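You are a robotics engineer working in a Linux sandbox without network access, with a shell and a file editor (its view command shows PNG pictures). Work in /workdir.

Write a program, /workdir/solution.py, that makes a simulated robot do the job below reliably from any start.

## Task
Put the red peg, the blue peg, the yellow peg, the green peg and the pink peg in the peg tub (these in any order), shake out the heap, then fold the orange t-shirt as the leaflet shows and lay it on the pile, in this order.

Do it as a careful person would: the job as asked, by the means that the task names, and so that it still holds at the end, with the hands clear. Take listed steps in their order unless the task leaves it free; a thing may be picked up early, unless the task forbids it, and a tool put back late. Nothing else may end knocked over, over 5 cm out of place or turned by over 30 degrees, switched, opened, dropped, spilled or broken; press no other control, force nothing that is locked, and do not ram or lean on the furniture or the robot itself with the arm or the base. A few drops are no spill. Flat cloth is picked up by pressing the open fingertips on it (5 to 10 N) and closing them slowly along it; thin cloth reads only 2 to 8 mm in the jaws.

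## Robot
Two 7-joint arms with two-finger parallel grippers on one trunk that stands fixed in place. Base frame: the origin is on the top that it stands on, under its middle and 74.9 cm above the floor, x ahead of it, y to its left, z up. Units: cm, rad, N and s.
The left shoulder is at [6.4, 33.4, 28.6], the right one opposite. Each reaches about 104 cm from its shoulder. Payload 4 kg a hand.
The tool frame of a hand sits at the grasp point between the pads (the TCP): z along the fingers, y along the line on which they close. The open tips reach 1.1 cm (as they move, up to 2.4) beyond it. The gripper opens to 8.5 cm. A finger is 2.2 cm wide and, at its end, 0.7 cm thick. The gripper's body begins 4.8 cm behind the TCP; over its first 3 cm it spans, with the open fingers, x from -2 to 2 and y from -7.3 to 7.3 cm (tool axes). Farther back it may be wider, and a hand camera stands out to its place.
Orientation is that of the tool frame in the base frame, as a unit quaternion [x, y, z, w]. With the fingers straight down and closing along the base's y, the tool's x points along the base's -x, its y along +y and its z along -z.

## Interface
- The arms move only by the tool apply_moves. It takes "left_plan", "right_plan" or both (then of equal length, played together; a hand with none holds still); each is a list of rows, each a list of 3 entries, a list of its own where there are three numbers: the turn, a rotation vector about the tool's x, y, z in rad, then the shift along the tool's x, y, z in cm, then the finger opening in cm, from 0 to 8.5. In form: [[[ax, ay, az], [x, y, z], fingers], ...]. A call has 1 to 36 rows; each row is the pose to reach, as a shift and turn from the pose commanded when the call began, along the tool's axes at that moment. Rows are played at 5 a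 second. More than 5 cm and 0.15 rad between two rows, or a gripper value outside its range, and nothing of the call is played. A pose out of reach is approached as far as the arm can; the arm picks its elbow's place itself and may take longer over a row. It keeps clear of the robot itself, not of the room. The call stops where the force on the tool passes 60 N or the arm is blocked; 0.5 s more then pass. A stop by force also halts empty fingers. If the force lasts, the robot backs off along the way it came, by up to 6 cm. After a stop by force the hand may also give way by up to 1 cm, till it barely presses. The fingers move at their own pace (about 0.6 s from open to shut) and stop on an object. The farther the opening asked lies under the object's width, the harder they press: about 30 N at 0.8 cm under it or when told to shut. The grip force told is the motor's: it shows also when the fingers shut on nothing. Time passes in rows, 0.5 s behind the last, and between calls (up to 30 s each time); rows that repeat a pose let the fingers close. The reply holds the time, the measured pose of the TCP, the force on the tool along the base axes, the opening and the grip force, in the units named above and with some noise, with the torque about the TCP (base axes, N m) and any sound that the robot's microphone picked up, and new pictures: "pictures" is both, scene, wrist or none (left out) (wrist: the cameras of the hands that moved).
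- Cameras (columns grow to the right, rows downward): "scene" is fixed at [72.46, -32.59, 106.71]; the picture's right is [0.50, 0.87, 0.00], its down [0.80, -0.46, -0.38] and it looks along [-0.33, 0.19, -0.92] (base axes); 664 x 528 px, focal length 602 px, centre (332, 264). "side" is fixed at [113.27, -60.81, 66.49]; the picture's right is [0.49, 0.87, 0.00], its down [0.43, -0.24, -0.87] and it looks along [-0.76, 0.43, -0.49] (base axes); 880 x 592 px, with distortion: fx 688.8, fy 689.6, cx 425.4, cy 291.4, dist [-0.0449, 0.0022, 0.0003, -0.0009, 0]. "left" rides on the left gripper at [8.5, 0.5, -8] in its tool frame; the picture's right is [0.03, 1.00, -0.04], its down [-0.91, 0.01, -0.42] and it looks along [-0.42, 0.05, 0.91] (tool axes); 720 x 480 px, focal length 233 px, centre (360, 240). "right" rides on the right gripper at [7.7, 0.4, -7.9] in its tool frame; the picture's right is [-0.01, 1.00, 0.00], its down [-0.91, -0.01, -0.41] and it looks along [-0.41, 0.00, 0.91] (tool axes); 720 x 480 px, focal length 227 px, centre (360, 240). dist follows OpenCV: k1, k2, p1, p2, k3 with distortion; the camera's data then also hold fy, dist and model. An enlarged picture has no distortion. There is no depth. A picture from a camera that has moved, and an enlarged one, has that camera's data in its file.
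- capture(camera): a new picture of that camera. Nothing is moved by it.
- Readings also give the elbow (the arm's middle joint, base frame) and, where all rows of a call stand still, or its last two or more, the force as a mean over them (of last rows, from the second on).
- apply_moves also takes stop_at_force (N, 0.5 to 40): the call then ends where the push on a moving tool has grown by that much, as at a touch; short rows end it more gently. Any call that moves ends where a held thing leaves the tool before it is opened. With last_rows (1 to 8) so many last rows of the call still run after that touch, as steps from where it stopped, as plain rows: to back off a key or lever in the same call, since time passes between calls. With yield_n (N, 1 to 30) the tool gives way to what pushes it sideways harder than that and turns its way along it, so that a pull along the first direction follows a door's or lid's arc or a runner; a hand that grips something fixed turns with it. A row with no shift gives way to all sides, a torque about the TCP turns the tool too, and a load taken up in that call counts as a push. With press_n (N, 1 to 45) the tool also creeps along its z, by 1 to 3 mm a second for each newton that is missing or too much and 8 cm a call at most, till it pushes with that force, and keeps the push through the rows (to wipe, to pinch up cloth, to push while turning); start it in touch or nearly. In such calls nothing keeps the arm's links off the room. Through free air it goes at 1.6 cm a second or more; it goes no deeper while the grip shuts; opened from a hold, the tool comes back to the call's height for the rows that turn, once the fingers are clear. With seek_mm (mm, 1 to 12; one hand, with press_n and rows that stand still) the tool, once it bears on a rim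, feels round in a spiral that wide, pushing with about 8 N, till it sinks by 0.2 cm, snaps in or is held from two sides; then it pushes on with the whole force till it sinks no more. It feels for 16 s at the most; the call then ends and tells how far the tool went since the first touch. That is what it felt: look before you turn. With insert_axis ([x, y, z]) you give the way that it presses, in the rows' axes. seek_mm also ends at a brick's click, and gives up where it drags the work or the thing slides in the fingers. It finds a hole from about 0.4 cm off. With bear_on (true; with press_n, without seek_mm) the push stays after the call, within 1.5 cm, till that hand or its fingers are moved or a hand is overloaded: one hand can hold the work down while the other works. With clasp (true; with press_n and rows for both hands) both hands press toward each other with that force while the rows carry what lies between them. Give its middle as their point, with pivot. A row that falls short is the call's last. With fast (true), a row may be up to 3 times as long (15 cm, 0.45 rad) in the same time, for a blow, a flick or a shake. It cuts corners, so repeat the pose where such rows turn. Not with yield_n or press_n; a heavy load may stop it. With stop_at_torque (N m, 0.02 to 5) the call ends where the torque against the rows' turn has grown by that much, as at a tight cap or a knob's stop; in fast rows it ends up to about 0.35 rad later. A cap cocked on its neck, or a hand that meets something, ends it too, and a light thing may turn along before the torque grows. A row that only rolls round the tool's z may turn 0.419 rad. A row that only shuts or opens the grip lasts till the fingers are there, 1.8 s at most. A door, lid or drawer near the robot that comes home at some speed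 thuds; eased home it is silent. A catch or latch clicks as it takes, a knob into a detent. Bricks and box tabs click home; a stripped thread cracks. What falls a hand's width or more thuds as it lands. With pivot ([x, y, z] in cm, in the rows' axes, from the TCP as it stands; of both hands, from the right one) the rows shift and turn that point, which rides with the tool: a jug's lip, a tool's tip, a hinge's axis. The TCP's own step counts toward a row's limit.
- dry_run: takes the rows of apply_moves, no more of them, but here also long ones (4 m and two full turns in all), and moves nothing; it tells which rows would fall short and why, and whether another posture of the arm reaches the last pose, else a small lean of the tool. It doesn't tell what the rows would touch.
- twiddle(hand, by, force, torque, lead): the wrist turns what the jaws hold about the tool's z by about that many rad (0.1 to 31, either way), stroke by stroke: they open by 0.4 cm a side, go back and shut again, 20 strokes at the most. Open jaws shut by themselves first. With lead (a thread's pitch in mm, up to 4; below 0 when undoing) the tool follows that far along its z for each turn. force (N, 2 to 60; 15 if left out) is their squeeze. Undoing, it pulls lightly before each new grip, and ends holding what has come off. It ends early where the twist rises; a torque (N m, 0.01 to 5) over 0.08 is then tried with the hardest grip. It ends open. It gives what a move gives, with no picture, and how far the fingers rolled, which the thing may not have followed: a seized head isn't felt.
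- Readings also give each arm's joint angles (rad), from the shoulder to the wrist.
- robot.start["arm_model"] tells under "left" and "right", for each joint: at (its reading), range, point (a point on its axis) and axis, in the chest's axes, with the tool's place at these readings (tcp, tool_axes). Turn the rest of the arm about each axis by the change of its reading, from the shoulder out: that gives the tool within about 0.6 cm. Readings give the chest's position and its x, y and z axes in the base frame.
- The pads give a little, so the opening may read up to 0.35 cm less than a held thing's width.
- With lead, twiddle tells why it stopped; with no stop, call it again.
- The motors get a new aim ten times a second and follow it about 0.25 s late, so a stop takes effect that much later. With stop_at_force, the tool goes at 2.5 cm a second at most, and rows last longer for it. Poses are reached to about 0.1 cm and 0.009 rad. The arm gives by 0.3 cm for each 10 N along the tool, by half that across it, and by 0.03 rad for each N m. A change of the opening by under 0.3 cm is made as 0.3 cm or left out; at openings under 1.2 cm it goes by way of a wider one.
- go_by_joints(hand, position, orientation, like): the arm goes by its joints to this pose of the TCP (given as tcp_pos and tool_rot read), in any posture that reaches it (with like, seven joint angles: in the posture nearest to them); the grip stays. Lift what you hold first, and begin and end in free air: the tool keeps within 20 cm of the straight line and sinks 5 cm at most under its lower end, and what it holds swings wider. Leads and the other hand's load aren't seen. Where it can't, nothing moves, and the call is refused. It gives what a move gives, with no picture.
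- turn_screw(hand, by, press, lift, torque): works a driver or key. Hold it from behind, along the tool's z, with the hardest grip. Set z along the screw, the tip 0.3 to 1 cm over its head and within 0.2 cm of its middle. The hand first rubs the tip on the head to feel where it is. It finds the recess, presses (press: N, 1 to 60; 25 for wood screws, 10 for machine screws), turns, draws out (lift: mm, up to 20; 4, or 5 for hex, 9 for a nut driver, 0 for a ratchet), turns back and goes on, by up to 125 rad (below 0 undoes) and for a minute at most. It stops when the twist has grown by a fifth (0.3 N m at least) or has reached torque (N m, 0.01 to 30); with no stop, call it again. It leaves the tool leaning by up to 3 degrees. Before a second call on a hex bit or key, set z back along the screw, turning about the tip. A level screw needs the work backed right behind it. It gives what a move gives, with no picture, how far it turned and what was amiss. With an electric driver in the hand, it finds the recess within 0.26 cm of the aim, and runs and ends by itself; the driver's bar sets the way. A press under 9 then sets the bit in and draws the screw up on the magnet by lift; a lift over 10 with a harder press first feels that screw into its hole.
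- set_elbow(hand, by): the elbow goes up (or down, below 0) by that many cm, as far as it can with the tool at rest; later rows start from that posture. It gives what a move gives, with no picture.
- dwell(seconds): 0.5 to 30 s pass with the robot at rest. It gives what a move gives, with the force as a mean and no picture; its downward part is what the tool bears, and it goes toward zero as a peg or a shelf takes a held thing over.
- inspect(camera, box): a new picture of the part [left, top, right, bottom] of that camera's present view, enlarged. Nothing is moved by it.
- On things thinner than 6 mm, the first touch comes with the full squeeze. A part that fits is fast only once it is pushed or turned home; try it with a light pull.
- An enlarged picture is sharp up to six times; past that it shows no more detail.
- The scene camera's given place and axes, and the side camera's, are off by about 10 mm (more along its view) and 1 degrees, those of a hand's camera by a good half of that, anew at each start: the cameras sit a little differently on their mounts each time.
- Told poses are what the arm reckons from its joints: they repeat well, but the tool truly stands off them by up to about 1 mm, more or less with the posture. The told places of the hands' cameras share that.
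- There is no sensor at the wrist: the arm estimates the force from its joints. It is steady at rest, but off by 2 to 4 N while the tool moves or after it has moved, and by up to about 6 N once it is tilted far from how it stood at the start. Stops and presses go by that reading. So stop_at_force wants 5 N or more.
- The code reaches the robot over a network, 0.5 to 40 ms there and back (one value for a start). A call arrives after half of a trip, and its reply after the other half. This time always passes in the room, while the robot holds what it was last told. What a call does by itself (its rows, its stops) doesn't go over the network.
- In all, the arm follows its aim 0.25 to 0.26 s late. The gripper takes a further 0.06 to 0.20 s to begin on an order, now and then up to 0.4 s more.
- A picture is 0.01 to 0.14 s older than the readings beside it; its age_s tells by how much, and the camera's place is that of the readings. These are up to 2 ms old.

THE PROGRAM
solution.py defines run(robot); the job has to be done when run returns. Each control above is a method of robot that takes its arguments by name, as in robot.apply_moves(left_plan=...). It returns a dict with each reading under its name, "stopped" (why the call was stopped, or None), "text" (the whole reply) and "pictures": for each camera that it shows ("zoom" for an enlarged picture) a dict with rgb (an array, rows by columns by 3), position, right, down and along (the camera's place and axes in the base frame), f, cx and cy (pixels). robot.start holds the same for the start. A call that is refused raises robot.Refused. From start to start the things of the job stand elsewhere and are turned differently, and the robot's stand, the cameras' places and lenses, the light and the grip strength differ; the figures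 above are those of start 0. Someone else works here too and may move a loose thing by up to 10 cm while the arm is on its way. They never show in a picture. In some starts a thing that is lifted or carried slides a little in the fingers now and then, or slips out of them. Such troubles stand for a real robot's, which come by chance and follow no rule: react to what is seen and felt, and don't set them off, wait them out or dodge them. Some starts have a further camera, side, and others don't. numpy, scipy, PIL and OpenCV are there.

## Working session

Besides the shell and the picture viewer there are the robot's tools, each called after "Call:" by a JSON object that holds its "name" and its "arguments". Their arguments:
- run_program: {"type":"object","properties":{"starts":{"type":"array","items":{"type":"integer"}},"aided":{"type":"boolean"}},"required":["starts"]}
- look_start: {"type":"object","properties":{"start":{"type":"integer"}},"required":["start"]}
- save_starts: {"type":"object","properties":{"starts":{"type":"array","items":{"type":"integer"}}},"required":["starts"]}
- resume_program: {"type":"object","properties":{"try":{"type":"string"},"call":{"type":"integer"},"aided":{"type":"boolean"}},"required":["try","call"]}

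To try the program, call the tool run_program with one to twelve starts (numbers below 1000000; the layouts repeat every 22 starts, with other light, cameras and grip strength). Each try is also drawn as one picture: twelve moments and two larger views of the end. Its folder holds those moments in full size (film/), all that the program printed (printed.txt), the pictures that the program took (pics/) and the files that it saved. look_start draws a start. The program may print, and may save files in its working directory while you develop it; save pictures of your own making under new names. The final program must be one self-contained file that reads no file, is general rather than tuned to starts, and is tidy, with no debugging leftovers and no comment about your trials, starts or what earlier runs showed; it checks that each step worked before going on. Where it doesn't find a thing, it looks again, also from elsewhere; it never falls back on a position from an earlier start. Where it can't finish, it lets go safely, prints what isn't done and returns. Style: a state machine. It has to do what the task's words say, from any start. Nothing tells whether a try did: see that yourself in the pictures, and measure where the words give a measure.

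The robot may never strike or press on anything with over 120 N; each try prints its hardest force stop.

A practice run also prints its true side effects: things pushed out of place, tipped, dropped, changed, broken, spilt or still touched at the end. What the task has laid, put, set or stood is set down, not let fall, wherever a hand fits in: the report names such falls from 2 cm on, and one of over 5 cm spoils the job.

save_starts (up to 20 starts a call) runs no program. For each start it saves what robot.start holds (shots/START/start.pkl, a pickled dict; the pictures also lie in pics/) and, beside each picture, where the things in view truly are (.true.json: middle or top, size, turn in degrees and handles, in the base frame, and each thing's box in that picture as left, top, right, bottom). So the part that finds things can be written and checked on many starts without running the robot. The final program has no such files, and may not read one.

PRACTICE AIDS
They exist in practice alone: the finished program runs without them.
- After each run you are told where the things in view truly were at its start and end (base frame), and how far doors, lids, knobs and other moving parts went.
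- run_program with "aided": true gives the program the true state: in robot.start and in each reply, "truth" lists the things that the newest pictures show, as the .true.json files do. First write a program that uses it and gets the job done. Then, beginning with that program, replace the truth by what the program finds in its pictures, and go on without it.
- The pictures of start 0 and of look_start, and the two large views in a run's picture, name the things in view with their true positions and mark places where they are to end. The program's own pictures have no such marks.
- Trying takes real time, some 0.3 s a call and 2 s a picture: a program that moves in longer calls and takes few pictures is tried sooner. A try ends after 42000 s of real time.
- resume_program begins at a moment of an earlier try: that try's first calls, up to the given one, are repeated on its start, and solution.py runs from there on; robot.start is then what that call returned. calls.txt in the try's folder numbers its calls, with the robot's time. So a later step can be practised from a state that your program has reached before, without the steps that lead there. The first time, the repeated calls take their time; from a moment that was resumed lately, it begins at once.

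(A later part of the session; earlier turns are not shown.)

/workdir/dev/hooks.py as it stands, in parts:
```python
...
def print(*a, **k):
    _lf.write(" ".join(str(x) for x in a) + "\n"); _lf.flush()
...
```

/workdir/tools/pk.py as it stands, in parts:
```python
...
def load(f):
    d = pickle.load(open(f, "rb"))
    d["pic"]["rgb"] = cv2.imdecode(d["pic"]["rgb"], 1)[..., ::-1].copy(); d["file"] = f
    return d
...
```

```bash
cd /workdir && for s in 23 24 29 35 37 28 34 36; do echo "## $s"; grep -n -B7 'did not hold' runs/032_start$s/log.txt | cut -c1-175 | grep -v 'plan worst' | head -18; done
```

```text
## 23
122-== make_room t=154.5 c99
123-   c100 [180s] t=161.6 apply_m10 L[26.5,-0.1,10.8] h-88 l[0,-14] o0.0 F[1,0,0] sw6 R[27.5,-23.1,10.4] h-88 l[0,0] o0.0 F[-2,-0,0] sw30
124-   c101 [183s] t=164.5 set_elb R[27.5,-23,10.4] h-88 l[0,0] o0.0 F[-1,-1,0] sw5
125-   c102 [186s] t=166.2 apply_m6 L[26.6,-1.3,0.1] h-88 l[0,-0] o0.0 F[0,0,0] sw4 R[27.2,-21.8,0.2] h-88 l[-8,-0] o0.0 F[-1,1,-0] sw8
126-   c103 [190s] t=168.0 apply_m6 L[26.6,-2,0.1] h-88 l[-0,1] o0.0 F[-1,9,4] sw4 R[27.2,-21,0.2] h-88 l[-8,-1] o0.0 F[1,-11,3] sw8
127-   c104 [198s] t=171.7 apply_m16 L[32.6,-22.2,0.4] h-73 l[2,-6] o0.0 F[1,0,1] sw3 R[39.3,-43.2,-0.1] h-73 l[-2,7] o0.0 F[0,1,3] sw6
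128-   c105 [200s] t=173.1 apply_m4 L[32.4,-21.6,10.6] h-72 l[-0,0] o0.0 F[-1,1,-2] sw2 R[39.5,-43.6,10.4] h-72 l[-0,-0] o0.0 F[-0,0,-2] sw7
129:make_room: the hands did not hold the board
## 24
115-   c93 [167s] t=154.7 capture
116-== make_room t=154.7 c93
117-   c94 [179s] t=162.2 apply_m13 L[31.4,4.7,10.2] h-89 l[0,-0] o0.0 F[-1,-0,1] sw3 R[32,-33.3,10.3] h91 l[0,0] o0.0 F[1,-0,1] sw1
118-   c95 [181s] t=164.0 apply_m6 L[31.3,3.4,-0.1] h-89 l[-0,0] o0.0 F[1,0,2] sw2 R[32,-32.1,-0] h91 l[-8,-6] o0.0 F[1,-2,2] sw1
119-   c96 [184s] t=165.8 apply_m6 L[31.5,2.5,-0] h-89 l[-0,0] o0.0 F[0,7,2] sw2 R[32,-31.1,-0] h91 l[-8,-6] o0.0 F[-1,-8,2] sw0
120-   c97 [190s] t=168.2 apply_m9 L[25.4,12.5,-0] h-89 l[0,5] o0.0 F[1,-3,-1] sw1 R[26,-23.4,0] h91 l[-8,-6] o0.0 F[0,-3,1] sw0
121-   c98 [192s] t=169.7 apply_m4 L[25.3,13.5,10.3] h-89 l[-0,1] o0.0 F[1,-0,1] sw2 R[26.1,-24.5,10.4] h91 l[-8,-7] o0.0 F[0,0,-0] sw0
122:make_room: the hands did not hold the board
## 29
136-   c107 [199s] t=176.3 apply_m19 L[26.6,-4.5,10.4] h91 l[-8,-7] o0.0 F[-3,1,0] sw3 R[27.4,-42.4,10.6] h76 l[0,-0] o0.0 F[-2,-0,1] sw34
137-   c108 [202s] t=179.2 set_elb R[27.5,-42.5,10.5] h76 l[0,-0] o0.0 F[1,-2,1] sw7
138-   c109 [212s] t=187.3 go_by_j R[27.5,-42.5,10.5] h76 l[0,-0] o0.0 F[-1,1,1] sw7
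139-   c110 [214s] t=189.3 apply_m6 L[26.7,-5.8,0.1] h91 l[-8,-6] o0.0 F[-2,-1,-1] sw3 R[27.3,-41.1,0.1] h90 l[-8,6] o0.0 F[1,-2,-1] sw11
140-   c111 [218s] t=191.0 apply_m6 L[26.7,-5.9,0.2] h91 l[-8,-5] o0.0 F[0,8,4] sw3 R[27.4,-40.9,0.2] h91 l[-8,5] o0.0 F[0,-12,1] sw11
141-   c112 [229s] t=197.0 apply_m27 L[30,34.7,-0.1] h60 l[-10,-2] o0.0 F[-1,-6,9] sw1 R[12.4,2.2,0.8] h61 l[-10,-1] o0.0 F[-0,-0,3] sw7
142-   c113 [232s] t=198.4 apply_m4 L[30,34.9,10.2] h61 l[0,-0] o0.0 F[-1,0,-1] sw1 R[12,1.2,10.5] h62 l[-7,4] o0.0 F[2,-0,1] sw6
143:make_room: the hands did not hold the board
## 35
227-   pile [98.9, -13.4] 98.0 true [98.5, -13.3, 3.9] 7.0
228-   c183 [1612s] t=323.9 apply_m14 L[89.6,1.2,9.4] h83 l[30,-18] o0.0 F[0,-2,-4] sw2 R[93.8,-30.4,8.4] h-67 l[31,6] o0.0 F[3,1,-3] sw0
229-   c184 [1614s] t=324.9 dwell
230-   c185 [1617s] t=327.0 apply_m6 L[89.8,0.1,0.1] h83 l[39,-11] o0.0 F[2,1,-2] sw4 R[94,-29,0.1] h-82 l[32,5] o0.0 F[1,0,-1] sw0
231-   c186 [1621s] t=328.8 apply_m6 L[90.1,-0.4,0.2] h83 l[39,-10] o0.0 F[-2,9,2] sw5 R[93.8,-28.7,0.1] h-83 l[32,4] o0.0 F[4,-8,0] sw0
232-   c187 [1636s] t=333.5 apply_m21 L[72.8,6.8,0] h52 l[-0,-1] o0.0 F[1,-1,0] sw2 R[63.6,-10.5,0.3] h-111 l[0,0] o0.0 F[2,-0,-1] sw4
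233-   c188 [1648s] t=335.9 apply_m5 L[75.7,12.3,10.4] h62 l[7,-4] o0.0 F[1,0,0] sw3 R[60.7,-16,10.5] h-118 l[0,0] o0.0 F[1,0,-1] sw5
234:fetch_pile: the hands did not hold the board
--
251-   pile [83.9, -6.3] 72.0 true [84.1, -5.9, 3.9] -19.0
252-   c199 [1681s] t=360.3 apply_m15 L[82.4,11.2,10.3] h72 l[15,-5] o0.0 F[0,-1,-1] sw2 R[72.2,-19.4,10.5] h57 l[10,1] o0.0 F[2,0,-0] sw18
253-   c200 [1684s] t=363.0 set_elb R[72.3,-19.4,10.6] h57 l[10,1] o0.0 F[0,0,0] sw3
254-   c201 [1687s] t=364.8 apply_m6 L[82,9.6,0.6] h72 l[15,-6] o0.0 F[2,-1,4] sw3 R[72.7,-18.1,0.1] h72 l[9,3] o0.0 F[1,-0,-0] sw4
255-   c202 [1692s] t=366.6 apply_m6 L[81.7,8.9,0.7] h72 l[15,-5] o0.0 F[2,3,5] sw3 R[73.1,-17.5,0.1] h72 l[9,2] o0.0 F[-2,-7,1] sw4
256-   c203 [1700s] t=369.5 apply_m11 L[80,6.1,0.7] h42 l[16,-8] o0.0 F[4,5,11] sw2 R[60.8,-7.9,0] h42 l[0,0] o0.0 F[0,-5,0] sw2
257-   c204 [1705s] t=371.8 apply_m5 L[83,8.6,9.2] h36 l[19,-15] o0.0 F[1,-0,-0] sw1 R[57.8,-10,10.5] h37 l[0,0] o0.0 F[2,-0,1] sw2
258:fetch_pile: the hands did not hold the board
--
## 37
274-   c217 [2454s] t=411.0 apply_m6 R[78.4,-17.1,22.3] h15 l[23,5] o3.95 F[1,-0,-0] sw3
275-   c218 [2455s] t=411.0 capture
276-   pile [98.5, -12.6] 98.0 true [98.3, -11.9, 3.5] 7.0
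277-   c219 [2469s] t=420.6 apply_m14 L[89.1,2.2,8.7] h-82 l[33,-9] o0.0 F[1,1,-2] sw3 R[93.6,-29.4,8.8] h83 l[33,3] o0.0 F[0,-1,-4] sw6
278-   c220 [2473s] t=423.1 apply_m6 L[89.6,1,0.1] h-82 l[41,-1] o0.0 F[-2,-0,2] sw0 R[93.7,-28.2,0.3] h98 l[32,4] o0.0 F[2,-1,0] sw6
279-   c221 [2478s] t=424.8 apply_m6 L[90,-0.6,0.2] h-82 l[41,-1] o0.0 F[-2,8,5] sw0 R[93.4,-26.3,0.2] h98 l[32,4] o0.0 F[2,0,0] sw6
280-   c222 [2482s] t=426.9 apply_m4 L[89.3,1.9,10] h-83 l[34,-10] o0.0 F[-0,4,-2] sw3 R[93.6,-29.6,10.1] h98 l[32,5] o0.0 F[-0,0,-0] sw6
281:fetch_pile: the hands did not hold the board
--
295-   c230 [2494s] t=439.5 capture
296-   pile [98.5, -12.3] 99.0 true [98.3, -11.8, 3.5] 8.0
297-   c231 [2509s] t=449.5 apply_m14 L[88.9,2.4,8.9] h-81 l[34,-9] o0.0 F[-2,2,2] sw3 R[93.9,-29.3,9.2] h84 l[32,4] o0.0 F[1,1,1] sw8
298-   c232 [2513s] t=452.1 apply_m6 L[89.3,1.1,0.1] h-81 l[40,0] o0.0 F[-1,5,0] sw0 R[93.9,-27.9,-0.2] h99 l[32,5] o0.0 F[0,1,1] sw9
299-   c233 [2517s] t=453.9 apply_m6 L[89.6,-0.3,0.3] h-81 l[41,0] o0.0 F[-2,6,6] sw0 R[93.8,-27,-0.3] h99 l[32,4] o0.0 F[1,-6,-0] sw9
300-   c234 [2528s] t=457.4 apply_m15 L[72.2,6.8,0.4] h-81 l[9,-5] o0.0 F[3,3,9] sw4 R[75.4,-15.6,0.2] h99 l[16,3] o0.0 F[4,-3,4] sw13
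301-   c235 [2532s] t=459.7 apply_m5 L[71.2,11.4,9.3] h-82 l[8,-6] o0.0 F[-1,1,2] sw5 R[75.9,-20.3,9.7] h98 l[16,2] o0.0 F[1,-0,2] sw13
302:fetch_pile: the hands did not hold the board
## 28
345-   c268 [3088s] t=531.9 capture
346-   c269 [3092s] t=535.0 apply_m10 L[32.3,36.9,10.5] h-115 l[-0,0] o0.0 F[2,-0,2] sw3 R[16.3,2.4,10.6] h65 l[0,-0] o0.0 F[-0,0,-0] sw10
347-   c270 [3094s] t=536.1 set_elb R[16.3,2.4,10.5] h65 l[0,-0] o0.0 F[1,0,0] sw7
348-   c271 [3096s] t=537.9 apply_m6 L[31.9,35.6,0.2] h-115 l[-7,3] o0.0 F[2,0,2] sw2 R[16.8,3.6,0.2] h65 l[-0,-0] o0.0 F[-2,0,2] sw6
349-   c272 [3101s] t=539.6 apply_m6 L[31.7,34.9,0.2] h-115 l[-7,3] o0.0 F[6,8,1] sw2 R[17,4.2,0.2] h65 l[-1,-1] o0.0 F[-4,-9,3] sw7
350-   c273 [3130s] t=545.5 apply_m27 L[27.4,-8.8,0.4] h-87 l[-0,-0] o0.0 F[2,-2,1] sw0 R[30.6,-32,-0] h93 l[-7,-6] o0.0 F[1,1,2] sw2
351-   c274 [3146s] t=547.9 apply_m5 L[26.5,-1.8,10.4] h-82 l[-0,-0] o0.0 F[2,-2,0] sw0 R[31.6,-39.5,10.4] h98 l[0,0] o0.0 F[-1,2,1] sw1
352:return_board: the hands did not hold the board
## 34
322-   c252 [2841s] t=499.4 capture
323-   c253 [2847s] t=502.9 apply_m12 L[23.1,18.2,10.3] h-86 l[-0,-0] o0.0 F[-3,2,2] sw13 R[25.9,-19.7,10.4] h94 l[-0,0] o0.0 F[-1,2,0] sw1
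324-   c254 [2849s] t=504.5 set_elb L[23.1,18.2,10.2] h-86 l[-0,-0] o0.0 F[-2,2,1] sw7
325-   c255 [2853s] t=507.0 apply_m6 L[23.3,17,-0.1] h-86 l[-8,5] o0.0 F[-0,1,0] sw10 R[25.8,-18.4,0] h94 l[-7,-6] o0.0 F[1,1,-2] sw0
326-   c256 [2856s] t=508.7 apply_m6 L[23.3,15.8,-0] h-86 l[-8,6] o0.0 F[0,10,4] sw10 R[25.6,-17.2,-0] h94 l[-7,-7] o0.0 F[2,-9,0] sw0
327-   c257 [2889s] t=512.4 apply_m16 L[32.7,-3,0.2] h-85 l[1,1] o0.0 F[11,15,6] sw10 R[34.7,-39.4,-0.2] h95 l[-7,-6] o0.0 F[-3,4,-3] sw0
328-   c258 [2909s] t=513.8 apply_m4 L[31.9,-3.1,10.2] h-88 l[-1,-1] o0.0 F[0,1,0] sw11 R[34.9,-40.3,10.4] h93 l[0,-0] o0.0 F[-1,2,-1] sw2
329:return_board: the hands did not hold the board
## 36
352-   c267 [2772s] t=524.6 apply_m14 R[35.8,-46.4,26.6] h105 l[-15,3] o4.0 F[-2,-1,2] sw4
353-   c268 [2773s] t=524.6 capture
354-   c269 [2778s] t=528.7 apply_m14 L[40.9,-25.4,9.9] h84 l[-1,-14] o0.0 F[-0,-2,-1] sw1 R[44.9,-48.3,10.2] h100 l[-0,-0] o0.0 F[0,-1,2] sw6
355-   c270 [2781s] t=530.6 apply_m6 L[41.4,-26.8,-0.3] h85 l[-0,-6] o0.0 F[-1,-2,1] sw1 R[44.8,-46.9,-0.3] h100 l[0,-0] o0.0 F[-0,0,1] sw6
356-   c271 [2785s] t=532.4 apply_m6 L[41.6,-27.3,-0.2] h85 l[-0,-5] o0.0 F[-2,8,3] sw1 R[44.8,-46.7,-0.3] h99 l[1,-1] o0.0 F[1,-11,1] sw6
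357-   c272 [2810s] t=535.5 apply_m13 L[35.9,-10.3,-0.5] h74 l[-2,-7] o0.0 F[2,-4,2] sw0 R[35.7,-31.9,0.2] h90 l[-9,1] o0.0 F[0,-3,6] sw7
358-   c273 [2823s] t=537.6 apply_m4 L[35.8,-9.8,10] h75 l[-0,0] o0.0 F[1,-1,1] sw2 R[35.7,-32.9,9.9] h90 l[0,0] o0.0 F[-1,-1,2] sw6
359:return_board: the hands did not hold the board
```

```bash
cd /workdir && for s in 0 2 3 5; do echo "## $s"; grep -A14 '== fetch_pile' runs/030_start$s/log.txt | cut -c1-175 | grep -v 'plan worst' | grep 'L\[.*R\[' | head -5; done; diff <(sed -n '/^class PileMover/,$p' bak/src27/40_cloth.py) /dev/null | cut -c3- | head -90
```

```text
## 0
   c201 [1832s] t=376.9 apply_m15 L[82.6,0.9,9.2] h-68 l[30,-10] o0.0 F[0,0,2] sw6 R[94.7,-28.6,9.7] h-68 l[33,6] o0.0 F[1,1,4] sw5
   c203 [1836s] t=380.4 apply_m6 L[83.2,-0.1,-0.6] h-69 l[32,6] o0.0 F[-0,0,2] sw3 R[94.1,-27.5,-0.7] h-68 l[32,7] o0.0 F[3,-1,0] sw6
   c204 [1839s] t=382.1 apply_m6 L[83.7,-0.7,-0.6] h-68 l[32,7] o0.0 F[-2,6,3] sw2 R[93.7,-27,-0.6] h-69 l[32,6] o0.0 F[4,-7,1] sw7
   c205 [1847s] t=385.8 apply_m16 L[62.5,8.1,-0.7] h-68 l[0,0] o0.0 F[-1,8,4] sw8 R[72.9,-18,-0.4] h-68 l[8,3] o0.0 F[6,-10,5] sw11
   c206 [1849s] t=387.3 apply_m4 L[61.7,9.5,9.6] h-69 l[-0,-0] o0.0 F[-1,1,-1] sw8 R[73.4,-19.2,9.4] h-68 l[7,4] o0.0 F[-0,-2,2] sw10
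## 2
   c190 [1629s] t=332.1 apply_m14 L[85,4.3,9.9] h67 l[30,-12] o0.0 F[0,-2,2] sw5 R[72.5,-25.1,10.5] h52 l[11,0] o0.0 F[-1,1,1] sw10
   c192 [1634s] t=336.4 apply_m6 L[84.4,3.2,-0] h67 l[30,-13] o0.0 F[-0,-0,1] sw5 R[72.8,-23.9,0] h67 l[10,2] o0.0 F[-1,1,0] sw4
   c193 [1638s] t=338.1 apply_m6 L[84.4,2.9,-0] h68 l[30,-12] o0.0 F[4,8,1] sw5 R[73.2,-23.5,0.1] h67 l[9,2] o0.0 F[-6,-9,2] sw4
   c194 [1662s] t=343.8 apply_m26 L[73.8,8.7,0.1] h7 l[8,-16] o0.0 F[9,0,-1] sw0 R[46,8.9,-0] h8 l[-1,0] o0.0 F[-9,-1,-0] sw1
   c195 [1666s] t=346.1 apply_m5 L[75.7,8.8,9.9] h-0 l[13,-24] o0.0 F[-1,1,2] sw1 R[44.7,8.7,10.4] h-0 l[1,0] o0.0 F[-0,1,-0] sw2
## 3
   c198 [1780s] t=361.6 apply_m15 L[81.7,0,9.5] h-69 l[27,-5] o0.0 F[-2,0,2] sw1 R[93.3,-29.6,9.5] h-54 l[32,-3] o0.0 F[-1,0,1] sw4
   c199 [1784s] t=364.1 apply_m6 L[82.4,-1,-0.4] h-69 l[32,6] o0.0 F[-3,0,2] sw1 R[92.9,-28.5,-0.3] h-69 l[32,6] o0.0 F[-1,0,2] sw3
   c200 [1788s] t=365.8 apply_m6 L[82.9,-1.6,-0.5] h-69 l[32,7] o0.0 F[-6,8,4] sw1 R[92.7,-28.1,-0.2] h-70 l[32,5] o0.0 F[4,-8,1] sw3
   c201 [1796s] t=369.4 apply_m15 L[68.4,7.1,-0.4] h-84 l[9,1] o0.0 F[-0,10,4] sw3 R[70.6,-21.1,0.1] h-84 l[8,1] o0.0 F[5,-12,2] sw7
   c202 [1799s] t=371.5 apply_m4 L[68,8.1,10] h-86 l[8,-0] o0.0 F[0,-0,2] sw4 R[70.4,-22,9.6] h-85 l[8,2] o0.0 F[1,0,1] sw7
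## 5
   c238 [2045s] t=417.0 apply_m15 L[89.6,8.4,9] h-105 l[31,-8] o0.0 F[-0,-0,-3] sw3 R[81.3,-22.8,10.1] h60 l[17,-2] o0.0 F[-3,-1,1] sw8
   c240 [2048s] t=419.9 apply_m6 L[89.4,6.8,0] h-105 l[31,-8] o0.0 F[0,-0,-1] sw3 R[81.8,-21.6,0.1] h75 l[17,2] o0.0 F[-1,0,1] sw9
   c241 [2052s] t=421.6 apply_m6 L[89.4,6.6,0.1] h-104 l[31,-7] o0.0 F[3,8,-0] sw3 R[82.2,-21.1,0.1] h74 l[17,1] o0.0 F[-5,-10,4] sw9
   c242 [2057s] t=424.4 apply_m11 L[81.5,3.4,0.2] h-120 l[24,-7] o0.0 F[5,10,-0] sw3 R[67.4,-20.4,0.2] h60 l[0,-0] o0.0 F[-2,-9,4] sw11
   c243 [2060s] t=426.5 apply_m4 L[82.1,4.5,10.2] h-121 l[24,-7] o0.0 F[1,-1,0] sw2 R[66.3,-21.5,10.4] h60 l[-0,1] o0.0 F[1,-1,-1] sw10
```

```bash
cd /workdir && ls bak | tail -5; grep -l "class PileMover" bak/src*/* | tail -2; f=$(grep -l "class PileMover" bak/src*/* | tail -1); sed -n '/^class PileMover/,$p' $f | head -80; ls runs/032_start35; grep -n "clasp" runs/032_start35/calls.txt | head
```

```text
src27
src28
src29
src30
src31
bak/src29/40_cloth.py
bak/src30/40_cloth.py
class PileMover:
    """Slides the pile over the table, with its board clasped between the flat sides of the shut fingers."""

    def __init__(self, arms, room):
        self.arms, self.room, self.came_from = arms, room, None

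    def ways(self, hold, frames, gap=0.0, height=0.15):
        out, turns = unit(hold[0] - hold[1]), np.diff([frame.angle for frame in (frames[0], *frames)])
        return {hand: [Way(xyz(frame.world(point + SIDE[hand] * gap * out), self.room.table + height), 0.0,
                           frame.angle + angle_of(out) + math.pi / 2, deg(15), deg(6), deg(56), turn=turn, pile=frame,
                           lean=np.zeros(2)) for frame, turn in zip(frames, turns)]
                for hand, point in zip(HANDS, hold)}

    def above(self, hold, frame):
        return {hand: replace(path[0], tilt=deg(42)) for hand, path in self.ways(hold, [frame], 2.0, 10.5).items()}

    def plan(self, goal):
        """The cost of sliding the pile to a goal, the best hold for it and the frames on the way."""
        start, costs = self.room.pile, []
        shift, turn = goal.origin - start.origin, wrap(goal.angle - start.angle)
        frames = [Frame(start.origin + s * shift, start.angle + s * turn)
                  for s in np.linspace(0, 1, 2 + int(max(abs(turn) / deg(16), norm(shift) / 15)))]
        likely = sorted(pile_holds(), key=lambda hold: sum(pair_strain(*xyz(f.world(hold), 0.0)) for f in (start, goal)))
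        with self.room.pile_at(None):
            for hold in likely[:4]:
                first, slide, last = self.above(hold, start), self.ways(hold, frames, 1.5), self.above(hold, frames[-1])
                costs.append(self.arms.plan({hand: [first[hand], *slide[hand], last[hand]] for hand in HANDS}, False)[1])
        return min(costs), likely[np.argmin(costs)], frames

    def slide(self, goal):
        arms, room = self.arms, self.room
        _, hold, frames = self.plan(goal)
        self.came_from = room.pile
        beside, onward = self.ways(hold, frames[:1], 1.8), self.ways(hold, frames, 0.7)
        with room.pile_at(None):
            arms.travel(self.above(hold, room.pile), 16.0, {hand: beside[hand] + onward[hand] for hand in HANDS})
            arms.go({hand: beside[hand] + onward[hand][:1] for hand in HANDS}, onward, pace=GENTLE)
            poses = arms.plan(onward)[0]
            arms.nudge({hand: np.zeros((6, 3)) for hand in HANDS}, clasp=True, press_n=10)
            clasped = self.feel(hold, room.pile.angle)
            try:
                if clasped:
                    arms.play({hand: [arms.pose(hand)] * 3 + list(poses[hand][1:]) for hand in HANDS}, (2.0, 0.08), clasp=True, press_n=12)
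            finally:
                clasped = clasped and self.feel(hold, goal.angle)
            beside, above = self.ways(hold, [room.pile], 1.8), self.above(hold, room.pile)
            arms.go({hand: beside[hand] + [above[hand]] for hand in HANDS})
        if not clasped:
            raise Trouble("the hands did not hold the pile's board")

    def feel(self, hold, angle):
        """Note where the pile stands between the hands, turned to about that angle; returns whether they are on its board."""
        left, right = ((tcp + 2.0 * axes[:, 2])[:2] for tcp, axes in map(self.arms.tool, HANDS))
        angle += wrap(angle_of(left - right) - angle_of(hold[0] - hold[1]) - angle)
        self.room.pile = Frame(Frame((left + right) / 2, angle).world(-hold.mean(0)), angle)
        return abs(norm(left - right) - norm(hold[0] - hold[1])) < 1.8


calls.txt
film
film.png
log.txt
p004.pkl
p005.pkl
p007.pkl
p008.pkl
p010.pkl
p011.pkl
p018.pkl
p020.pkl
p023.pkl
p029.pkl
p035.pkl
p037.pkl
p043.pkl
p049.pkl
p051.pkl
p057.pkl
p063.pkl
p065.pkl
p071.pkl
p077.pkl
p079.pkl
p085.pkl
p091.pkl
p093.pkl
p094.pkl
p105.pkl
p106.pkl
p116.pkl
p117.pkl
p129.pkl
p131.pkl
p132.pkl
p145.pkl
p147.pkl
p148.pkl
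p157.pkl
p158.pkl
p169.pkl
p170.pkl
p179.pkl
p180.pkl
p182.pkl
p193.pkl
p194.pkl
p196.pkl
p198.pkl
p209.pkl
p210.pkl
p212.pkl
p222.pkl
p224.pkl
p225.pkl
p236.pkl
p237.pkl
p245.pkl
p246.pkl
p248.pkl
p255.pkl
p266.pkl
p277.pkl
p288.pkl
p299.pkl
pics
printed.txt
solution.py
```

```bash
cd /workdir && for s in 35 37 28; do grep '   room' runs/032_start$s/log.txt | tail -1 | cut -c1-260; done; sed -n '/== fetch_pile/,/== lay_on_pile/p' runs/032_start37/log.txt | tail -14 | cut -c1-170; sed -n '/== return_pile/,$p' runs/032_start35/log.txt | grep -E 'L\[.*R\[|pile|!!' | cut -c1-260; sed -n 183,188p runs/032_start35/calls.txt | cut -c1-300
```

```text
   room {'table': np.float64(0.0063399948582497645), 'leaflet': ([51.5, 26.1], 2), 'pile': ([98.7, -13.4], 98), 'board': ([23.9, -17.8], 88), 'tub': ([24.2, -7.8], 178), 'heap': array([ 5.42426471e+01, -3.67647059e-02])}
   room {'table': np.float64(-0.4016321199034897), 'leaflet': ([52.4, 27.3], 11), 'pile': ([98.4, -12.5], 98), 'board': ([28.6, -21.3], 96), 'tub': ([27.6, -11.4], 186), 'heap': array([65.39411765,  1.43333333])}
   room {'table': np.float64(0.051276490440028355), 'leaflet': ([65.5, 23.0], 6), 'pile': ([84.3, -22.0], 71), 'board': ([23.2, -21.3], 92), 'tub': ([22.9, -11.3], 182), 'heap': array([61.29904306, -2.37559809])}
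   c242 [2541s] t=468.8 apply_m7 R[61.3,-10,22.3] h15 l[22,9] o4.0 F[1,1,1] sw5
   c243 [2542s] t=468.8 capture
   pile [81.1, -0.2] 97.0 true [80.9, 0.7, 3.5] 5.0
   c244 [2555s] t=477.7 apply_m13 L[72.1,14.7,10.2] h-83 l[8,1] o0.0 F[-0,4,0] sw4 R[76,-16.9,9.7] h82 l[17,4] o0.0 F[1,0,0] sw13
   c245 [2558s] t=480.2 set_elb R[76.1,-16.9,10.1] h82 l[17,4] o0.0 F[2,0,0] sw2
   c246 [2560s] t=481.9 apply_m6 L[72.6,13.5,0.3] h-83 l[8,1] o0.0 F[-1,4,7] sw4 R[76,-15.6,-0.3] h97 l[16,2] o0.0 F[1,-0,0] sw2
   c247 [2564s] t=483.7 apply_m6 L[72.7,12.6,0.3] h-83 l[8,1] o0.0 F[-2,8,8] sw4 R[75.9,-14.9,-0.3] h97 l[16,1] o0.0 F[0,-6,-2] sw2
   c248 [2569s] t=485.4 apply_m6 L[70.1,9.6,0.3] h-83 l[9,1] o0.0 F[5,6,14] sw4 R[72.8,-17.2,-0.3] h97 l[16,2] o0.0 F[3,-2,-1] sw2
   c249 [2572s] t=487.6 apply_m4 L[69.1,11.7,8.9] h-84 l[7,1] o0.0 F[-1,2,2] sw5 R[73,-19.7,10.1] h96 l[16,2] o0.0 F[1,1,-1] sw2
== see_pile t=487.6 c249
   c250 [2575s] t=490.3 apply_m10 L[42.1,44.1,36] h-45 l[-0,0] o2.95 F[0,2,-0] sw1 R[58.9,-9.5,22.3] h15 l[22,9] o4.0 F[3,-0,1] sw6
   c251 [2575s] t=490.3 capture
   pile [77.9, -1.5] 98.0 true [77.7, -0.7, 3.5] 7.0
== lay_on_pile t=490.3 c251
== return_pile t=463.9 c246
== see_pile t=463.9 c246
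   pile [73.6, -3.1] 14.0 true [73.9, -3.2, 3.9] -77.0
   c249 [2378s] t=471.2 apply_m11 L[87.3,7.6,9.8] h29 l[30,-11] o0.0 F[1,0,-2] sw1 R[56.3,-0.2,10.7] h14 l[-0,-0] o0.0 F[2,0,0] sw2
   c250 [2389s] t=473.7 apply_m6 L[86.2,7.2,0.3] h29 l[21,-25] o0.0 F[3,-0,1] sw3 R[57.8,0.1,0.2] h14 l[-0,-0] o0.0 F[1,-1,-0] sw2
   c251 [2406s] t=475.4 apply_m6 L[85.5,7.3,0.2] h29 l[21,-25] o0.0 F[12,2,-2] sw3 R[58.4,0.4,0.3] h14 l[-1,-0] o0.0 F[-8,-6,5] sw2
   c252 [2429s] t=481.9 apply_m30 L[88.7,-0.6,-0] h98 l[40,0] o0.0 F[-2,11,2] sw6 R[95.4,-28.4,0.2] h98 l[32,4] o0.0 F[2,-8,-2] sw4
   c253 [2432s] t=484.2 apply_m5 L[87.9,-0.2,10.6] h88 l[32,-9] o0.0 F[-0,1,-0] sw3 R[95.5,-29.4,10.7] h104 l[35,-5] o0.0 F[3,0,1] sw3
== return_pile t=484.2 c253
== see_pile t=484.2 c253
   c254 [2436s] t=488.4 apply_m12 L[42.2,44.1,36.1] h45 l[-0,0] o3.0 F[1,-2,-1] sw1 R[73.5,-18.7,22.8] h15 l[35,8] o4.01 F[2,1,1] sw0
   pile [99.8, -13.9] 109.0 true [99.4, -13.8, 3.9] 18.0
   c256 [2443s] t=492.8 apply_m16 L[87.9,-1.2,9.4] h94 l[33,-12] o0.0 F[0,-0,-4] sw5 R[98,-31.2,7.6] h-56 l[44,5] o0.0 F[3,0,-2] sw2
   c258 [2447s] t=495.5 apply_m6 L[88.5,-2.3,0.6] h94 l[41,-3] o0.0 F[-1,2,2] sw7 R[97.9,-30.1,0] h-71 l[40,7] o0.0 F[1,0,1] sw1
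   c259 [2452s] t=497.2 apply_m6 L[89,-3.5,0.6] h94 l[41,-3] o0.0 F[-3,3,6] sw6 R[97.5,-29.3,0.1] h-71 l[40,7] o0.0 F[6,-7,-1] sw2
   c260 [2457s] t=499.0 apply_m6 L[90.3,-1.7,0.7] h83 l[40,-5] o0.0 F[-4,-2,8] sw6 R[93.5,-27.2,0.3] h-82 l[32,5] o0.0 F[5,-3,2] sw3
   c261 [2460s] t=501.1 apply_m4 L[89.5,1.8,9.6] h82 l[29,-18] o0.0 F[0,1,-2] sw2 R[93.8,-30.2,10.4] h-82 l[31,4] o0.0 F[2,0,0] sw3
return_pile: the hands did not hold the board
   c262 [2462s] t=503.1 apply_m1 L[89.5,1.7,10.5] h82 l[29,-18] o2.81 F[1,-0,-1] sw2 R[93.8,-30.2,11.3] h-82 l[31,4] o2.81 F[1,-0,0] sw3
   c263 [2463s] t=504.0 apply_m2 L[89.5,1.8,12.9] h82 l[29,-18] o2.81 F[-0,-1,-1] sw2 R[93.8,-33.1,13.5] h-82 l[31,4] o2.81 F[1,1,-0] sw2
   c264 [2466s] t=507.5 apply_m11 L[41.8,43.9,35.8] h45 l[0,-0] o3.07 F[1,-0,-1] sw1 R[42,-43.9,36.1] h-60 l[0,-0] o3.07 F[1,-1,0] sw0
== return_pile t=507.5 c264
== see_pile t=507.5 c264
   pile [98.8, -10.3] 100.0 true [98.6, -10.1, 3.9] 8.0
   c267 [2476s] t=514.9 apply_m14 L[89.2,4.4,9.4] h85 l[31,-10] o0.0 F[2,-1,-4] sw3 R[94.5,-27.3,8.7] h-65 l[34,1] o0.0 F[3,1,-2] sw1
   c269 [2480s] t=517.7 apply_m6 L[89.5,2.9,0.6] h85 l[32,-9] o0.0 F[2,-1,2] sw3 R[94.5,-26,0] h-80 l[32,5] o0.0 F[2,-0,1] sw1
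   c270 [2484s] t=519.4 apply_m6 L[89.8,1.8,0.7] h85 l[32,-8] o0.0 F[0,5,4] sw3 R[94.4,-25.2,0.3] h-80 l[32,5] o0.0 F[4,-6,1] sw1
   c271 [2489s] t=520.9 apply_m5 L[90.2,-1.4,0.7] h83 l[40,-11] o0.0 F[2,2,8] sw4 R[93.7,-27.1,-0.1] h-82 l[31,5] o0.0 F[2,1,0] sw1
   c272 [2492s] t=523.0 apply_m4 L[89.3,1.5,9.6] h83 l[29,-18] o0.0 F[1,-2,-2] sw2 R[93.9,-30.4,10.5] h-82 l[32,5] o0.0 F[1,1,-0] sw1
return_pile: the hands did not hold the board
   c273 [2494s] t=525.0 apply_m1 L[89.3,1.5,10.4] h83 l[29,-18] o2.81 F[-1,-0,1] sw2 R[93.9,-30.4,11.5] h-82 l[32,5] o2.81 F[2,1,0] sw1
   c274 [2495s] t=525.7 apply_m1 L[89.2,1.6,12.7] h83 l[29,-18] o2.81 F[2,0,-3] sw1 R[93.9,-30.4,13.7] h-82 l[32,5] o2.81 F[1,0,-2] sw1
   c275 [2499s] t=529.2 apply_m11 L[42.2,44.1,35.9] h45 l[0,-0] o3.07 F[2,-2,-0] sw1 R[41.9,-43.8,36.1] h-60 l[0,-0] o3.07 F[2,0,-0] sw0
== return_pile t=529.2 c275
== see_pile t=529.2 c275
   pile [98.6, -10.6] 99.0 true [98.3, -10.4, 3.9] 8.0
   c278 [2507s] t=535.9 apply_m14 L[89.2,4,10.3] h84 l[31,-11] o0.0 F[0,-1,0] sw2 R[94.4,-27.6,10.8] h-66 l[33,7] o0.0 F[3,0,4] sw0
   c280 [2511s] t=538.6 apply_m6 L[89.4,2.7,0.6] h84 l[31,-9] o0.0 F[-1,2,4] sw2 R[94,-26.2,0.1] h-81 l[32,5] o0.0 F[3,-0,-1] sw1
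   c281 [2515s] t=540.4 apply_m6 L[89.8,1.7,0.7] h84 l[31,-9] o0.0 F[2,4,5] sw2 R[93.8,-25.5,0] h-82 l[32,4] o0.0 F[4,-7,-1] sw1
   c282 [2520s] t=541.9 apply_m5 L[90.1,-1.4,0.7] h83 l[40,-11] o0.0 F[-1,3,9] sw4 R[93.8,-27,0.2] h-81 l[32,5] o0.0 F[2,0,0] sw1
   c283 [2522s] t=543.5 apply_m5 L[89.2,1.5,9.5] h83 l[30,-10] o0.0 F[0,-2,-1] sw2 R[94,-30.3,10.5] h-81 l[32,5] o0.0 F[2,1,1] sw1
return_pile: the hands did not hold the board
   c284 [2523s] t=544.8 apply_m1 L[89.2,1.5,10.4] h83 l[30,-10] o2.81 F[2,0,-2] sw1 R[94.1,-30.3,11.5] h-81 l[32,5] o2.81 F[1,-0,-0] sw1
   c285 [2524s] t=545.8 apply_m2 L[90.3,4.3,12.7] h83 l[30,-10] o2.81 F[2,-2,-0] sw1 R[94.1,-30.4,13.7] h-81 l[31,5] o2.81 F[2,1,0] sw1
   c286 [2528s] t=550.0 apply_m11 L[41.9,43.9,35.8] h45 l[0,-0] o3.07 F[0,-1,-1] sw1 R[42.1,-43.9,36] h-60 l[-0,-0] o3.07 F[2,-0,0] sw0
== return_pile t=550.0 c286
== see_pile t=550.0 c286
   pile [98.6, -10.5] 100.0 true [98.3, -10.2, 3.9] 9.0
   c289 [2537s] t=557.4 apply_m14 L[88.9,3.9,10.2] h85 l[31,-10] o0.0 F[0,-2,-2] sw3 R[94.3,-27.5,9.4] h-65 l[32,7] o0.0 F[2,0,-4] sw0
   c290 [2540s] t=559.2 apply_m6 L[89.3,2.9,0.6] h85 l[32,-9] o0.0 F[0,1,8] sw3 R[94.2,-26,0.3] h-80 l[32,6] o0.0 F[3,1,0] sw1
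   c291 [2544s] t=560.9 apply_m6 L[89.6,2.2,0.6] h86 l[32,-8] o0.0 F[-3,7,10] sw3 R[94.1,-25.6,0.4] h-80 l[32,5] o0.0 F[4,-6,0] sw1
   c292 [2549s] t=562.4 apply_m5 L[90.1,-1.2,0.7] h83 l[39,-11] o0.0 F[-1,2,12] sw4 R[93.9,-27.6,0.4] h-82 l[32,5] o0.0 F[3,-2,2] sw1
   c293 [2552s] t=564.5 apply_m4 L[89,1.2,8.9] h83 l[29,-17] o0.0 F[-0,-2,-0] sw1 R[94.1,-30.1,10.3] h-81 l[31,5] o0.0 F[2,0,-0] sw1
return_pile: a move fell short
   c294 [2554s] t=566.4 apply_m1 L[88.9,1.2,9.9] h83 l[29,-17] o2.81 F[0,-2,0] sw1 R[94.1,-30.1,11.1] h-81 l[31,5] o2.81 F[2,0,0] sw1
   c295 [2555s] t=568.1 apply_m2 L[90,4,12.1] h83 l[29,-17] o2.81 F[2,-1,-2] sw1 R[94.1,-30.1,13.3] h-81 l[31,5] o2.81 F[2,-0,-1] sw1
   c296 [2558s] t=571.7 apply_m11 L[41.9,44,35.8] h45 l[0,-0] o3.07 F[0,-2,-1] sw1 R[42,-44,36.1] h-60 l[0,0] o3.07 F[1,-0,-0] sw0
== return_pile t=571.7 c296
   c297 [2559s] t=572.9 apply_m1 L[42,44,36.2] h45 l[0,-0] o2.81 F[-0,-2,-0] sw1 R[42,-44,36.4] h-60 l[-0,0] o2.81 F[1,-1,-1] sw0
== return_pile t=572.9 c297
== see_pile t=572.9 c297
   pile [99.2, -14.1] 98.0 true [99.0, -13.9, 3.9] 7.0
   c300 [2564s] t=576.9 apply_m1 L[41.9,44,36.5] h45 l[0,-0] o2.81 F[2,-1,-2] sw1 R[73.7,-19.5,23.1] h-0 l[38,-6] o2.81 F[3,0,-1] sw2
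   c301 [2565s] t=577.9 apply_m2 L[40.2,49.8,39.4] h45 l[-0,-0] o2.81 F[2,-0,-1] sw1 R[75,-25.4,26.1] h0 l[38,-6] o2.81 F[3,1,-1] sw1
   c302 [2567s] t=580.4 apply_m9 L[42,43.9,36.1] h45 l[-0,-0] o3.07 F[2,-0,-2] sw1 R[41.9,-43.9,36] h-0 l[0,-0] o3.07 F[1,1,0] sw1
183 323.9 s apply_moves
184 324.9 s dwell
185 327.0 s apply_moves
186 328.8 s apply_moves
187 333.5 s apply_moves
188 335.9 s apply_moves
```

```bash
cd /workdir && cat > tools/tr.py <<'E'
"""tr.py RUN start name from to : truth of a thing in the saved pictures"""
import sys,glob,pickle,re
run,s,name,a,b=sys.argv[1:6]; last=None
for f in sorted(glob.glob(f'/workdir/runs/{int(run):03d}_start{s}/p*.pkl')):
    n=int(re.findall(r'p(\d+)\.pkl',f)[0])
    if int(a)<=n<=int(b):
        d=pickle.load(open(f,'rb')); t=d['truth'].get(name)
        if t and t['call']!=last:
            last=t['call']; k={'peg board':'board','peg tub':'tub','pile board':'pile'}.get(name)
            m=d['mem']['room'].get(k)
            print(n,d['state'],t['call'],t['centre'],t.get('yaw'),'| mem',m and (m[1].round(1).tolist(),round(m[2]*57.3)))
E
for x in "23 95 135" "24 90 110" "29 100 135" "28 90 282" "42 95 200"; do set -- $x; echo "# $1"; python3 tools/tr.py 32 $1 "peg board" $2 $3; done; for s in 23 29 28 42; do echo "## $s"; sed -n '/== make_room/,/== shake_out/p' runs/032_start$s/log.txt | grep -E 'bench|==|o0.0.*o0.0' | cut -c1-160; done
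```

```text
# 23
99 choose_peg 99 [27.0, -11.6, 0.4] 92.0 | mem ([26.9, -11.6], 2)
110 see_board 110 [32.9, -32.4, 0.4] 88.0 | mem ([35.9, -32.7], 18)
123 trail 121 [32.9, -32.4, 0.4] 88.0 | mem ([33.3, -32.4], 4)
134 trail 132 [32.9, -32.4, 0.4] 88.0 | mem ([33.3, -32.4], 4)
# 24
93 choose_peg 93 [26.5, -14.5, 0.2] 2.0 | mem ([26.7, -14.3], 91)
103 see_board 103 [22.6, -6.6, 0.2] -1.0 | mem ([20.7, -5.6], 91)
# 29
100 stow_peg 100 [26.9, -23.6, 0.3] 0.0 | mem ([27.1, -23.6], 91)
106 choose_peg 106 [26.9, -23.6, 0.3] 0.0 | mem ([27.1, -23.6], 91)
118 see_board 118 [24.5, 12.2, 0.3] -43.0 | mem ([21.0, 18.0], 62)
131 trail 131 [24.5, 12.2, 0.3] -43.0 | mem ([24.5, 12.4], 48)
132 trail 132 [24.5, 12.2, 0.3] -43.0 | mem ([24.5, 12.4], 48)
# 28
92 choose_peg 92 [24.0, -20.9, 0.4] 2.0 | mem ([24.0, -20.8], 93)
99 see_board 99 [19.6, 21.6, 0.4] -25.0 | mem ([21.1, 21.2], 60)
114 trail 112 [19.6, 21.6, 0.4] -25.0 | mem ([20.0, 21.8], 65)
125 trail 123 [19.6, 21.6, 0.4] -25.0 | mem ([20.0, 21.8], 65)
139 judge 137 [19.6, 21.6, 0.4] -25.0 | mem ([20.0, 21.8], 65)
153 judge 151 [19.6, 21.6, 0.4] -25.0 | mem ([20.0, 21.8], 65)
168 judge 158 [19.6, 21.6, 0.4] -25.0 | mem ([20.0, 21.8], 65)
181 judge 179 [19.6, 21.6, 0.4] -25.0 | mem ([20.0, 21.8], 65)
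193 fold_sides 190 [19.6, 21.6, 0.4] -25.0 | mem ([20.0, 21.8], 65)
204 fold_hem 201 [19.6, 21.6, 0.4] -25.0 | mem ([20.0, 21.8], 65)
214 check_packet 208 [19.6, 21.6, 0.4] -25.0 | mem ([20.0, 21.8], 65)
225 see_pile 223 [19.6, 21.6, 0.4] -25.0 | mem ([20.0, 21.8], 65)
239 check_pile 232 [19.6, 21.6, 0.4] -25.0 | mem ([20.0, 21.8], 65)
260 see_pile 256 [19.6, 21.6, 0.4] -25.0 | mem ([20.0, 21.8], 65)
268 see_board 268 [19.6, 21.6, 0.4] -25.0 | mem ([20.0, 21.8], 65)
279 see_board 279 [10.2, -12.6, 0.4] -63.0 | mem ([24.1, -21.3], 98)
# 42
97 stow_peg 97 [22.8, -10.7, -0.3] 83.0 | mem ([22.6, -10.7], 174)
103 choose_peg 103 [22.8, -10.7, -0.3] 83.0 | mem ([22.6, -10.7], 174)
112 see_board 112 [28.0, -27.3, -0.3] 33.0 | mem ([28.9, -28.6], 126)
127 trail 125 [28.0, -27.3, -0.3] 33.0 | mem ([27.9, -27.2], 122)
138 trail 136 [28.0, -27.3, -0.3] 33.0 | mem ([27.9, -27.2], 122)
153 judge 142 [28.0, -27.3, -0.3] 33.0 | mem ([27.9, -27.2], 122)
167 judge 165 [28.0, -27.3, -0.3] 33.0 | mem ([27.9, -27.2], 122)
177 fold_sides 175 [28.0, -27.4, -0.3] 33.0 | mem ([27.9, -27.2], 122)
187 fold_hem 185 [28.0, -27.4, -0.3] 33.0 | mem ([27.9, -27.2], 122)
196 fold_hem 194 [28.0, -27.4, -0.3] 33.0 | mem ([27.9, -27.2], 122)
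## 23
== make_room t=154.5 c99
   c100 [180s] t=161.6 apply_m10 L[26.5,-0.1,10.8] h-88 l[0,-14] o0.0 F[1,0,0] sw6 R[27.5,-23.1,10.4] h-88 l[0,0] o0.0 F[-2,-0,0] sw30
   c102 [186s] t=166.2 apply_m6 L[26.6,-1.3,0.1] h-88 l[0,-0] o0.0 F[0,0,0] sw4 R[27.2,-21.8,0.2] h-88 l[-8,-0] o0.0 F[-1,1,-0] sw8
   c103 [190s] t=168.0 apply_m6 L[26.6,-2,0.1] h-88 l[-0,1] o0.0 F[-1,9,4] sw4 R[27.2,-21,0.2] h-88 l[-8,-1] o0.0 F[1,-11,3] sw8
   c104 [198s] t=171.7 apply_m16 L[32.6,-22.2,0.4] h-73 l[2,-6] o0.0 F[1,0,1] sw3 R[39.3,-43.2,-0.1] h-73 l[-2,7] o0.0 F[0,1,3] sw6
   c105 [200s] t=173.1 apply_m4 L[32.4,-21.6,10.6] h-72 l[-0,0] o0.0 F[-1,1,-2] sw2 R[39.5,-43.6,10.4] h-72 l[-0,-0] o0.0 F[-0,0,-2] sw7
== recover t=173.1 c105
== clear_hands t=173.1 c105
== make_room t=178.8 c108
== see_board t=178.8 c108
   bench {1: (21.4, [20.5, 21.5], 280), -1: (18.9, [34.5, -16.5], 110)}
== shake_out t=180.8 c110
## 29
== make_room t=167.7 c106
   c107 [199s] t=176.3 apply_m19 L[26.6,-4.5,10.4] h91 l[-8,-7] o0.0 F[-3,1,0] sw3 R[27.4,-42.4,10.6] h76 l[0,-0] o0.0 F[-2,-0,1] sw34
   c110 [214s] t=189.3 apply_m6 L[26.7,-5.8,0.1] h91 l[-8,-6] o0.0 F[-2,-1,-1] sw3 R[27.3,-41.1,0.1] h90 l[-8,6] o0.0 F[1,-2,-1] sw11
   c111 [218s] t=191.0 apply_m6 L[26.7,-5.9,0.2] h91 l[-8,-5] o0.0 F[0,8,4] sw3 R[27.4,-40.9,0.2] h91 l[-8,5] o0.0 F[0,-12,1] sw11
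   c112 [229s] t=197.0 apply_m27 L[30,34.7,-0.1] h60 l[-10,-2] o0.0 F[-1,-6,9] sw1 R[12.4,2.2,0.8] h61 l[-10,-1] o0.0 F[-0,-0,3] sw7
   c113 [232s] t=198.4 apply_m4 L[30,34.9,10.2] h61 l[0,-0] o0.0 F[-1,0,-1] sw1 R[12,1.2,10.5] h62 l[-7,4] o0.0 F[2,-0,1] sw6
== recover t=198.4 c113
== clear_hands t=198.4 c113
== make_room t=204.4 c116
== see_board t=204.4 c116
   bench {1: (4.9, [30.5, -0.5], 290), -1: (5.2, [64.5, -8.5], 200)}
== shake_out t=207.7 c118
## 28
== make_room t=146.1 c92
   c93 [178s] t=154.6 apply_m13 L[28,-1.4,10.4] h-87 l[0,0] o0.0 F[2,-2,1] sw3 R[29.9,-39.6,10.7] h92 l[-0,-0] o0.0 F[-3,2,1] sw2
   c94 [181s] t=157.1 apply_m6 L[28.1,-2.8,0.2] h-87 l[0,-0] o0.0 F[1,-2,2] sw3 R[30.1,-38.1,0.2] h93 l[-8,-1] o0.0 F[0,2,1] sw4
   c95 [185s] t=158.9 apply_m6 L[28.1,-3.3,0.2] h-87 l[-0,1] o0.0 F[0,9,3] sw3 R[30.2,-37.4,0.2] h93 l[-8,-1] o0.0 F[-0,-11,-0] sw4
   c96 [198s] t=164.6 apply_m26 L[34,33.7,-0.1] h-117 l[-7,3] o0.0 F[2,-1,8] sw7 R[17,3.8,0.7] h63 l[-0,0] o0.0 F[-4,-3,-1] sw9
   c97 [200s] t=165.9 apply_m4 L[34.9,35.4,10.3] h-120 l[-0,-0] o0.0 F[1,-0,1] sw7 R[16.2,2.3,10.6] h60 l[-0,1] o0.0 F[0,-0,-3] sw9
   bench {1: (14.7, [44.5, 7.5], 280), -1: (15.0, [58.5, -0.5], 250)}
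== make_room t=165.9 c97
== see_board t=165.9 c97
   bench {1: (5.2, [30.5, 3.5], 290), -1: (3.4, [48.5, 5.5], 230)}
== shake_out t=168.7 c99
## 42
== make_room t=163.4 c103
   c104 [193s] t=171.0 apply_m10 L[33.5,-0.3,10] h-96 l[-2,-21] o0.0 F[1,1,2] sw5 R[31,-23.3,9.8] h-96 l[-0,-0] o0.0 F[1,-1,1] sw13
   c106 [197s] t=174.2 apply_m6 L[33.3,-1.8,-0.6] h-97 l[-0,-6] o0.0 F[-1,1,1] sw8 R[31,-21.9,-0.6] h-97 l[-8,1] o0.0 F[0,-2,-1] sw9
   c107 [201s] t=176.0 apply_m6 L[33.3,-2.1,-0.5] h-96 l[-1,-6] o0.0 F[-1,9,4] sw8 R[31,-21.5,-0.6] h-97 l[-8,0] o0.0 F[-1,-12,3] sw9
   c108 [211s] t=180.1 apply_m18 L[42.6,-30.5,-0.5] h-141 l[6,-16] o0.0 F[7,10,2] sw4 R[27,-41.5,-0.7] h-142 l[-10,3] o0.0 F[-8,-6,4] sw13
   c109 [214s] t=181.5 apply_m4 L[43,-30,9.9] h-145 l[9,-14] o0.0 F[-1,1,2] sw4 R[25.5,-42.9,9.7] h-144 l[-4,6] o0.0 F[1,-2,-0] sw10
   bench {1: (53.0, [10.5, 3.5], 50), -1: (40.0, [36.5, 37.5], 250)}
== make_room t=181.5 c109
== see_board t=181.5 c109
   bench {1: (30.2, [6.5, 5.5], 30), -1: (27.6, [30.5, -10.5], 100)}
== shake_out t=192.2 c112
```

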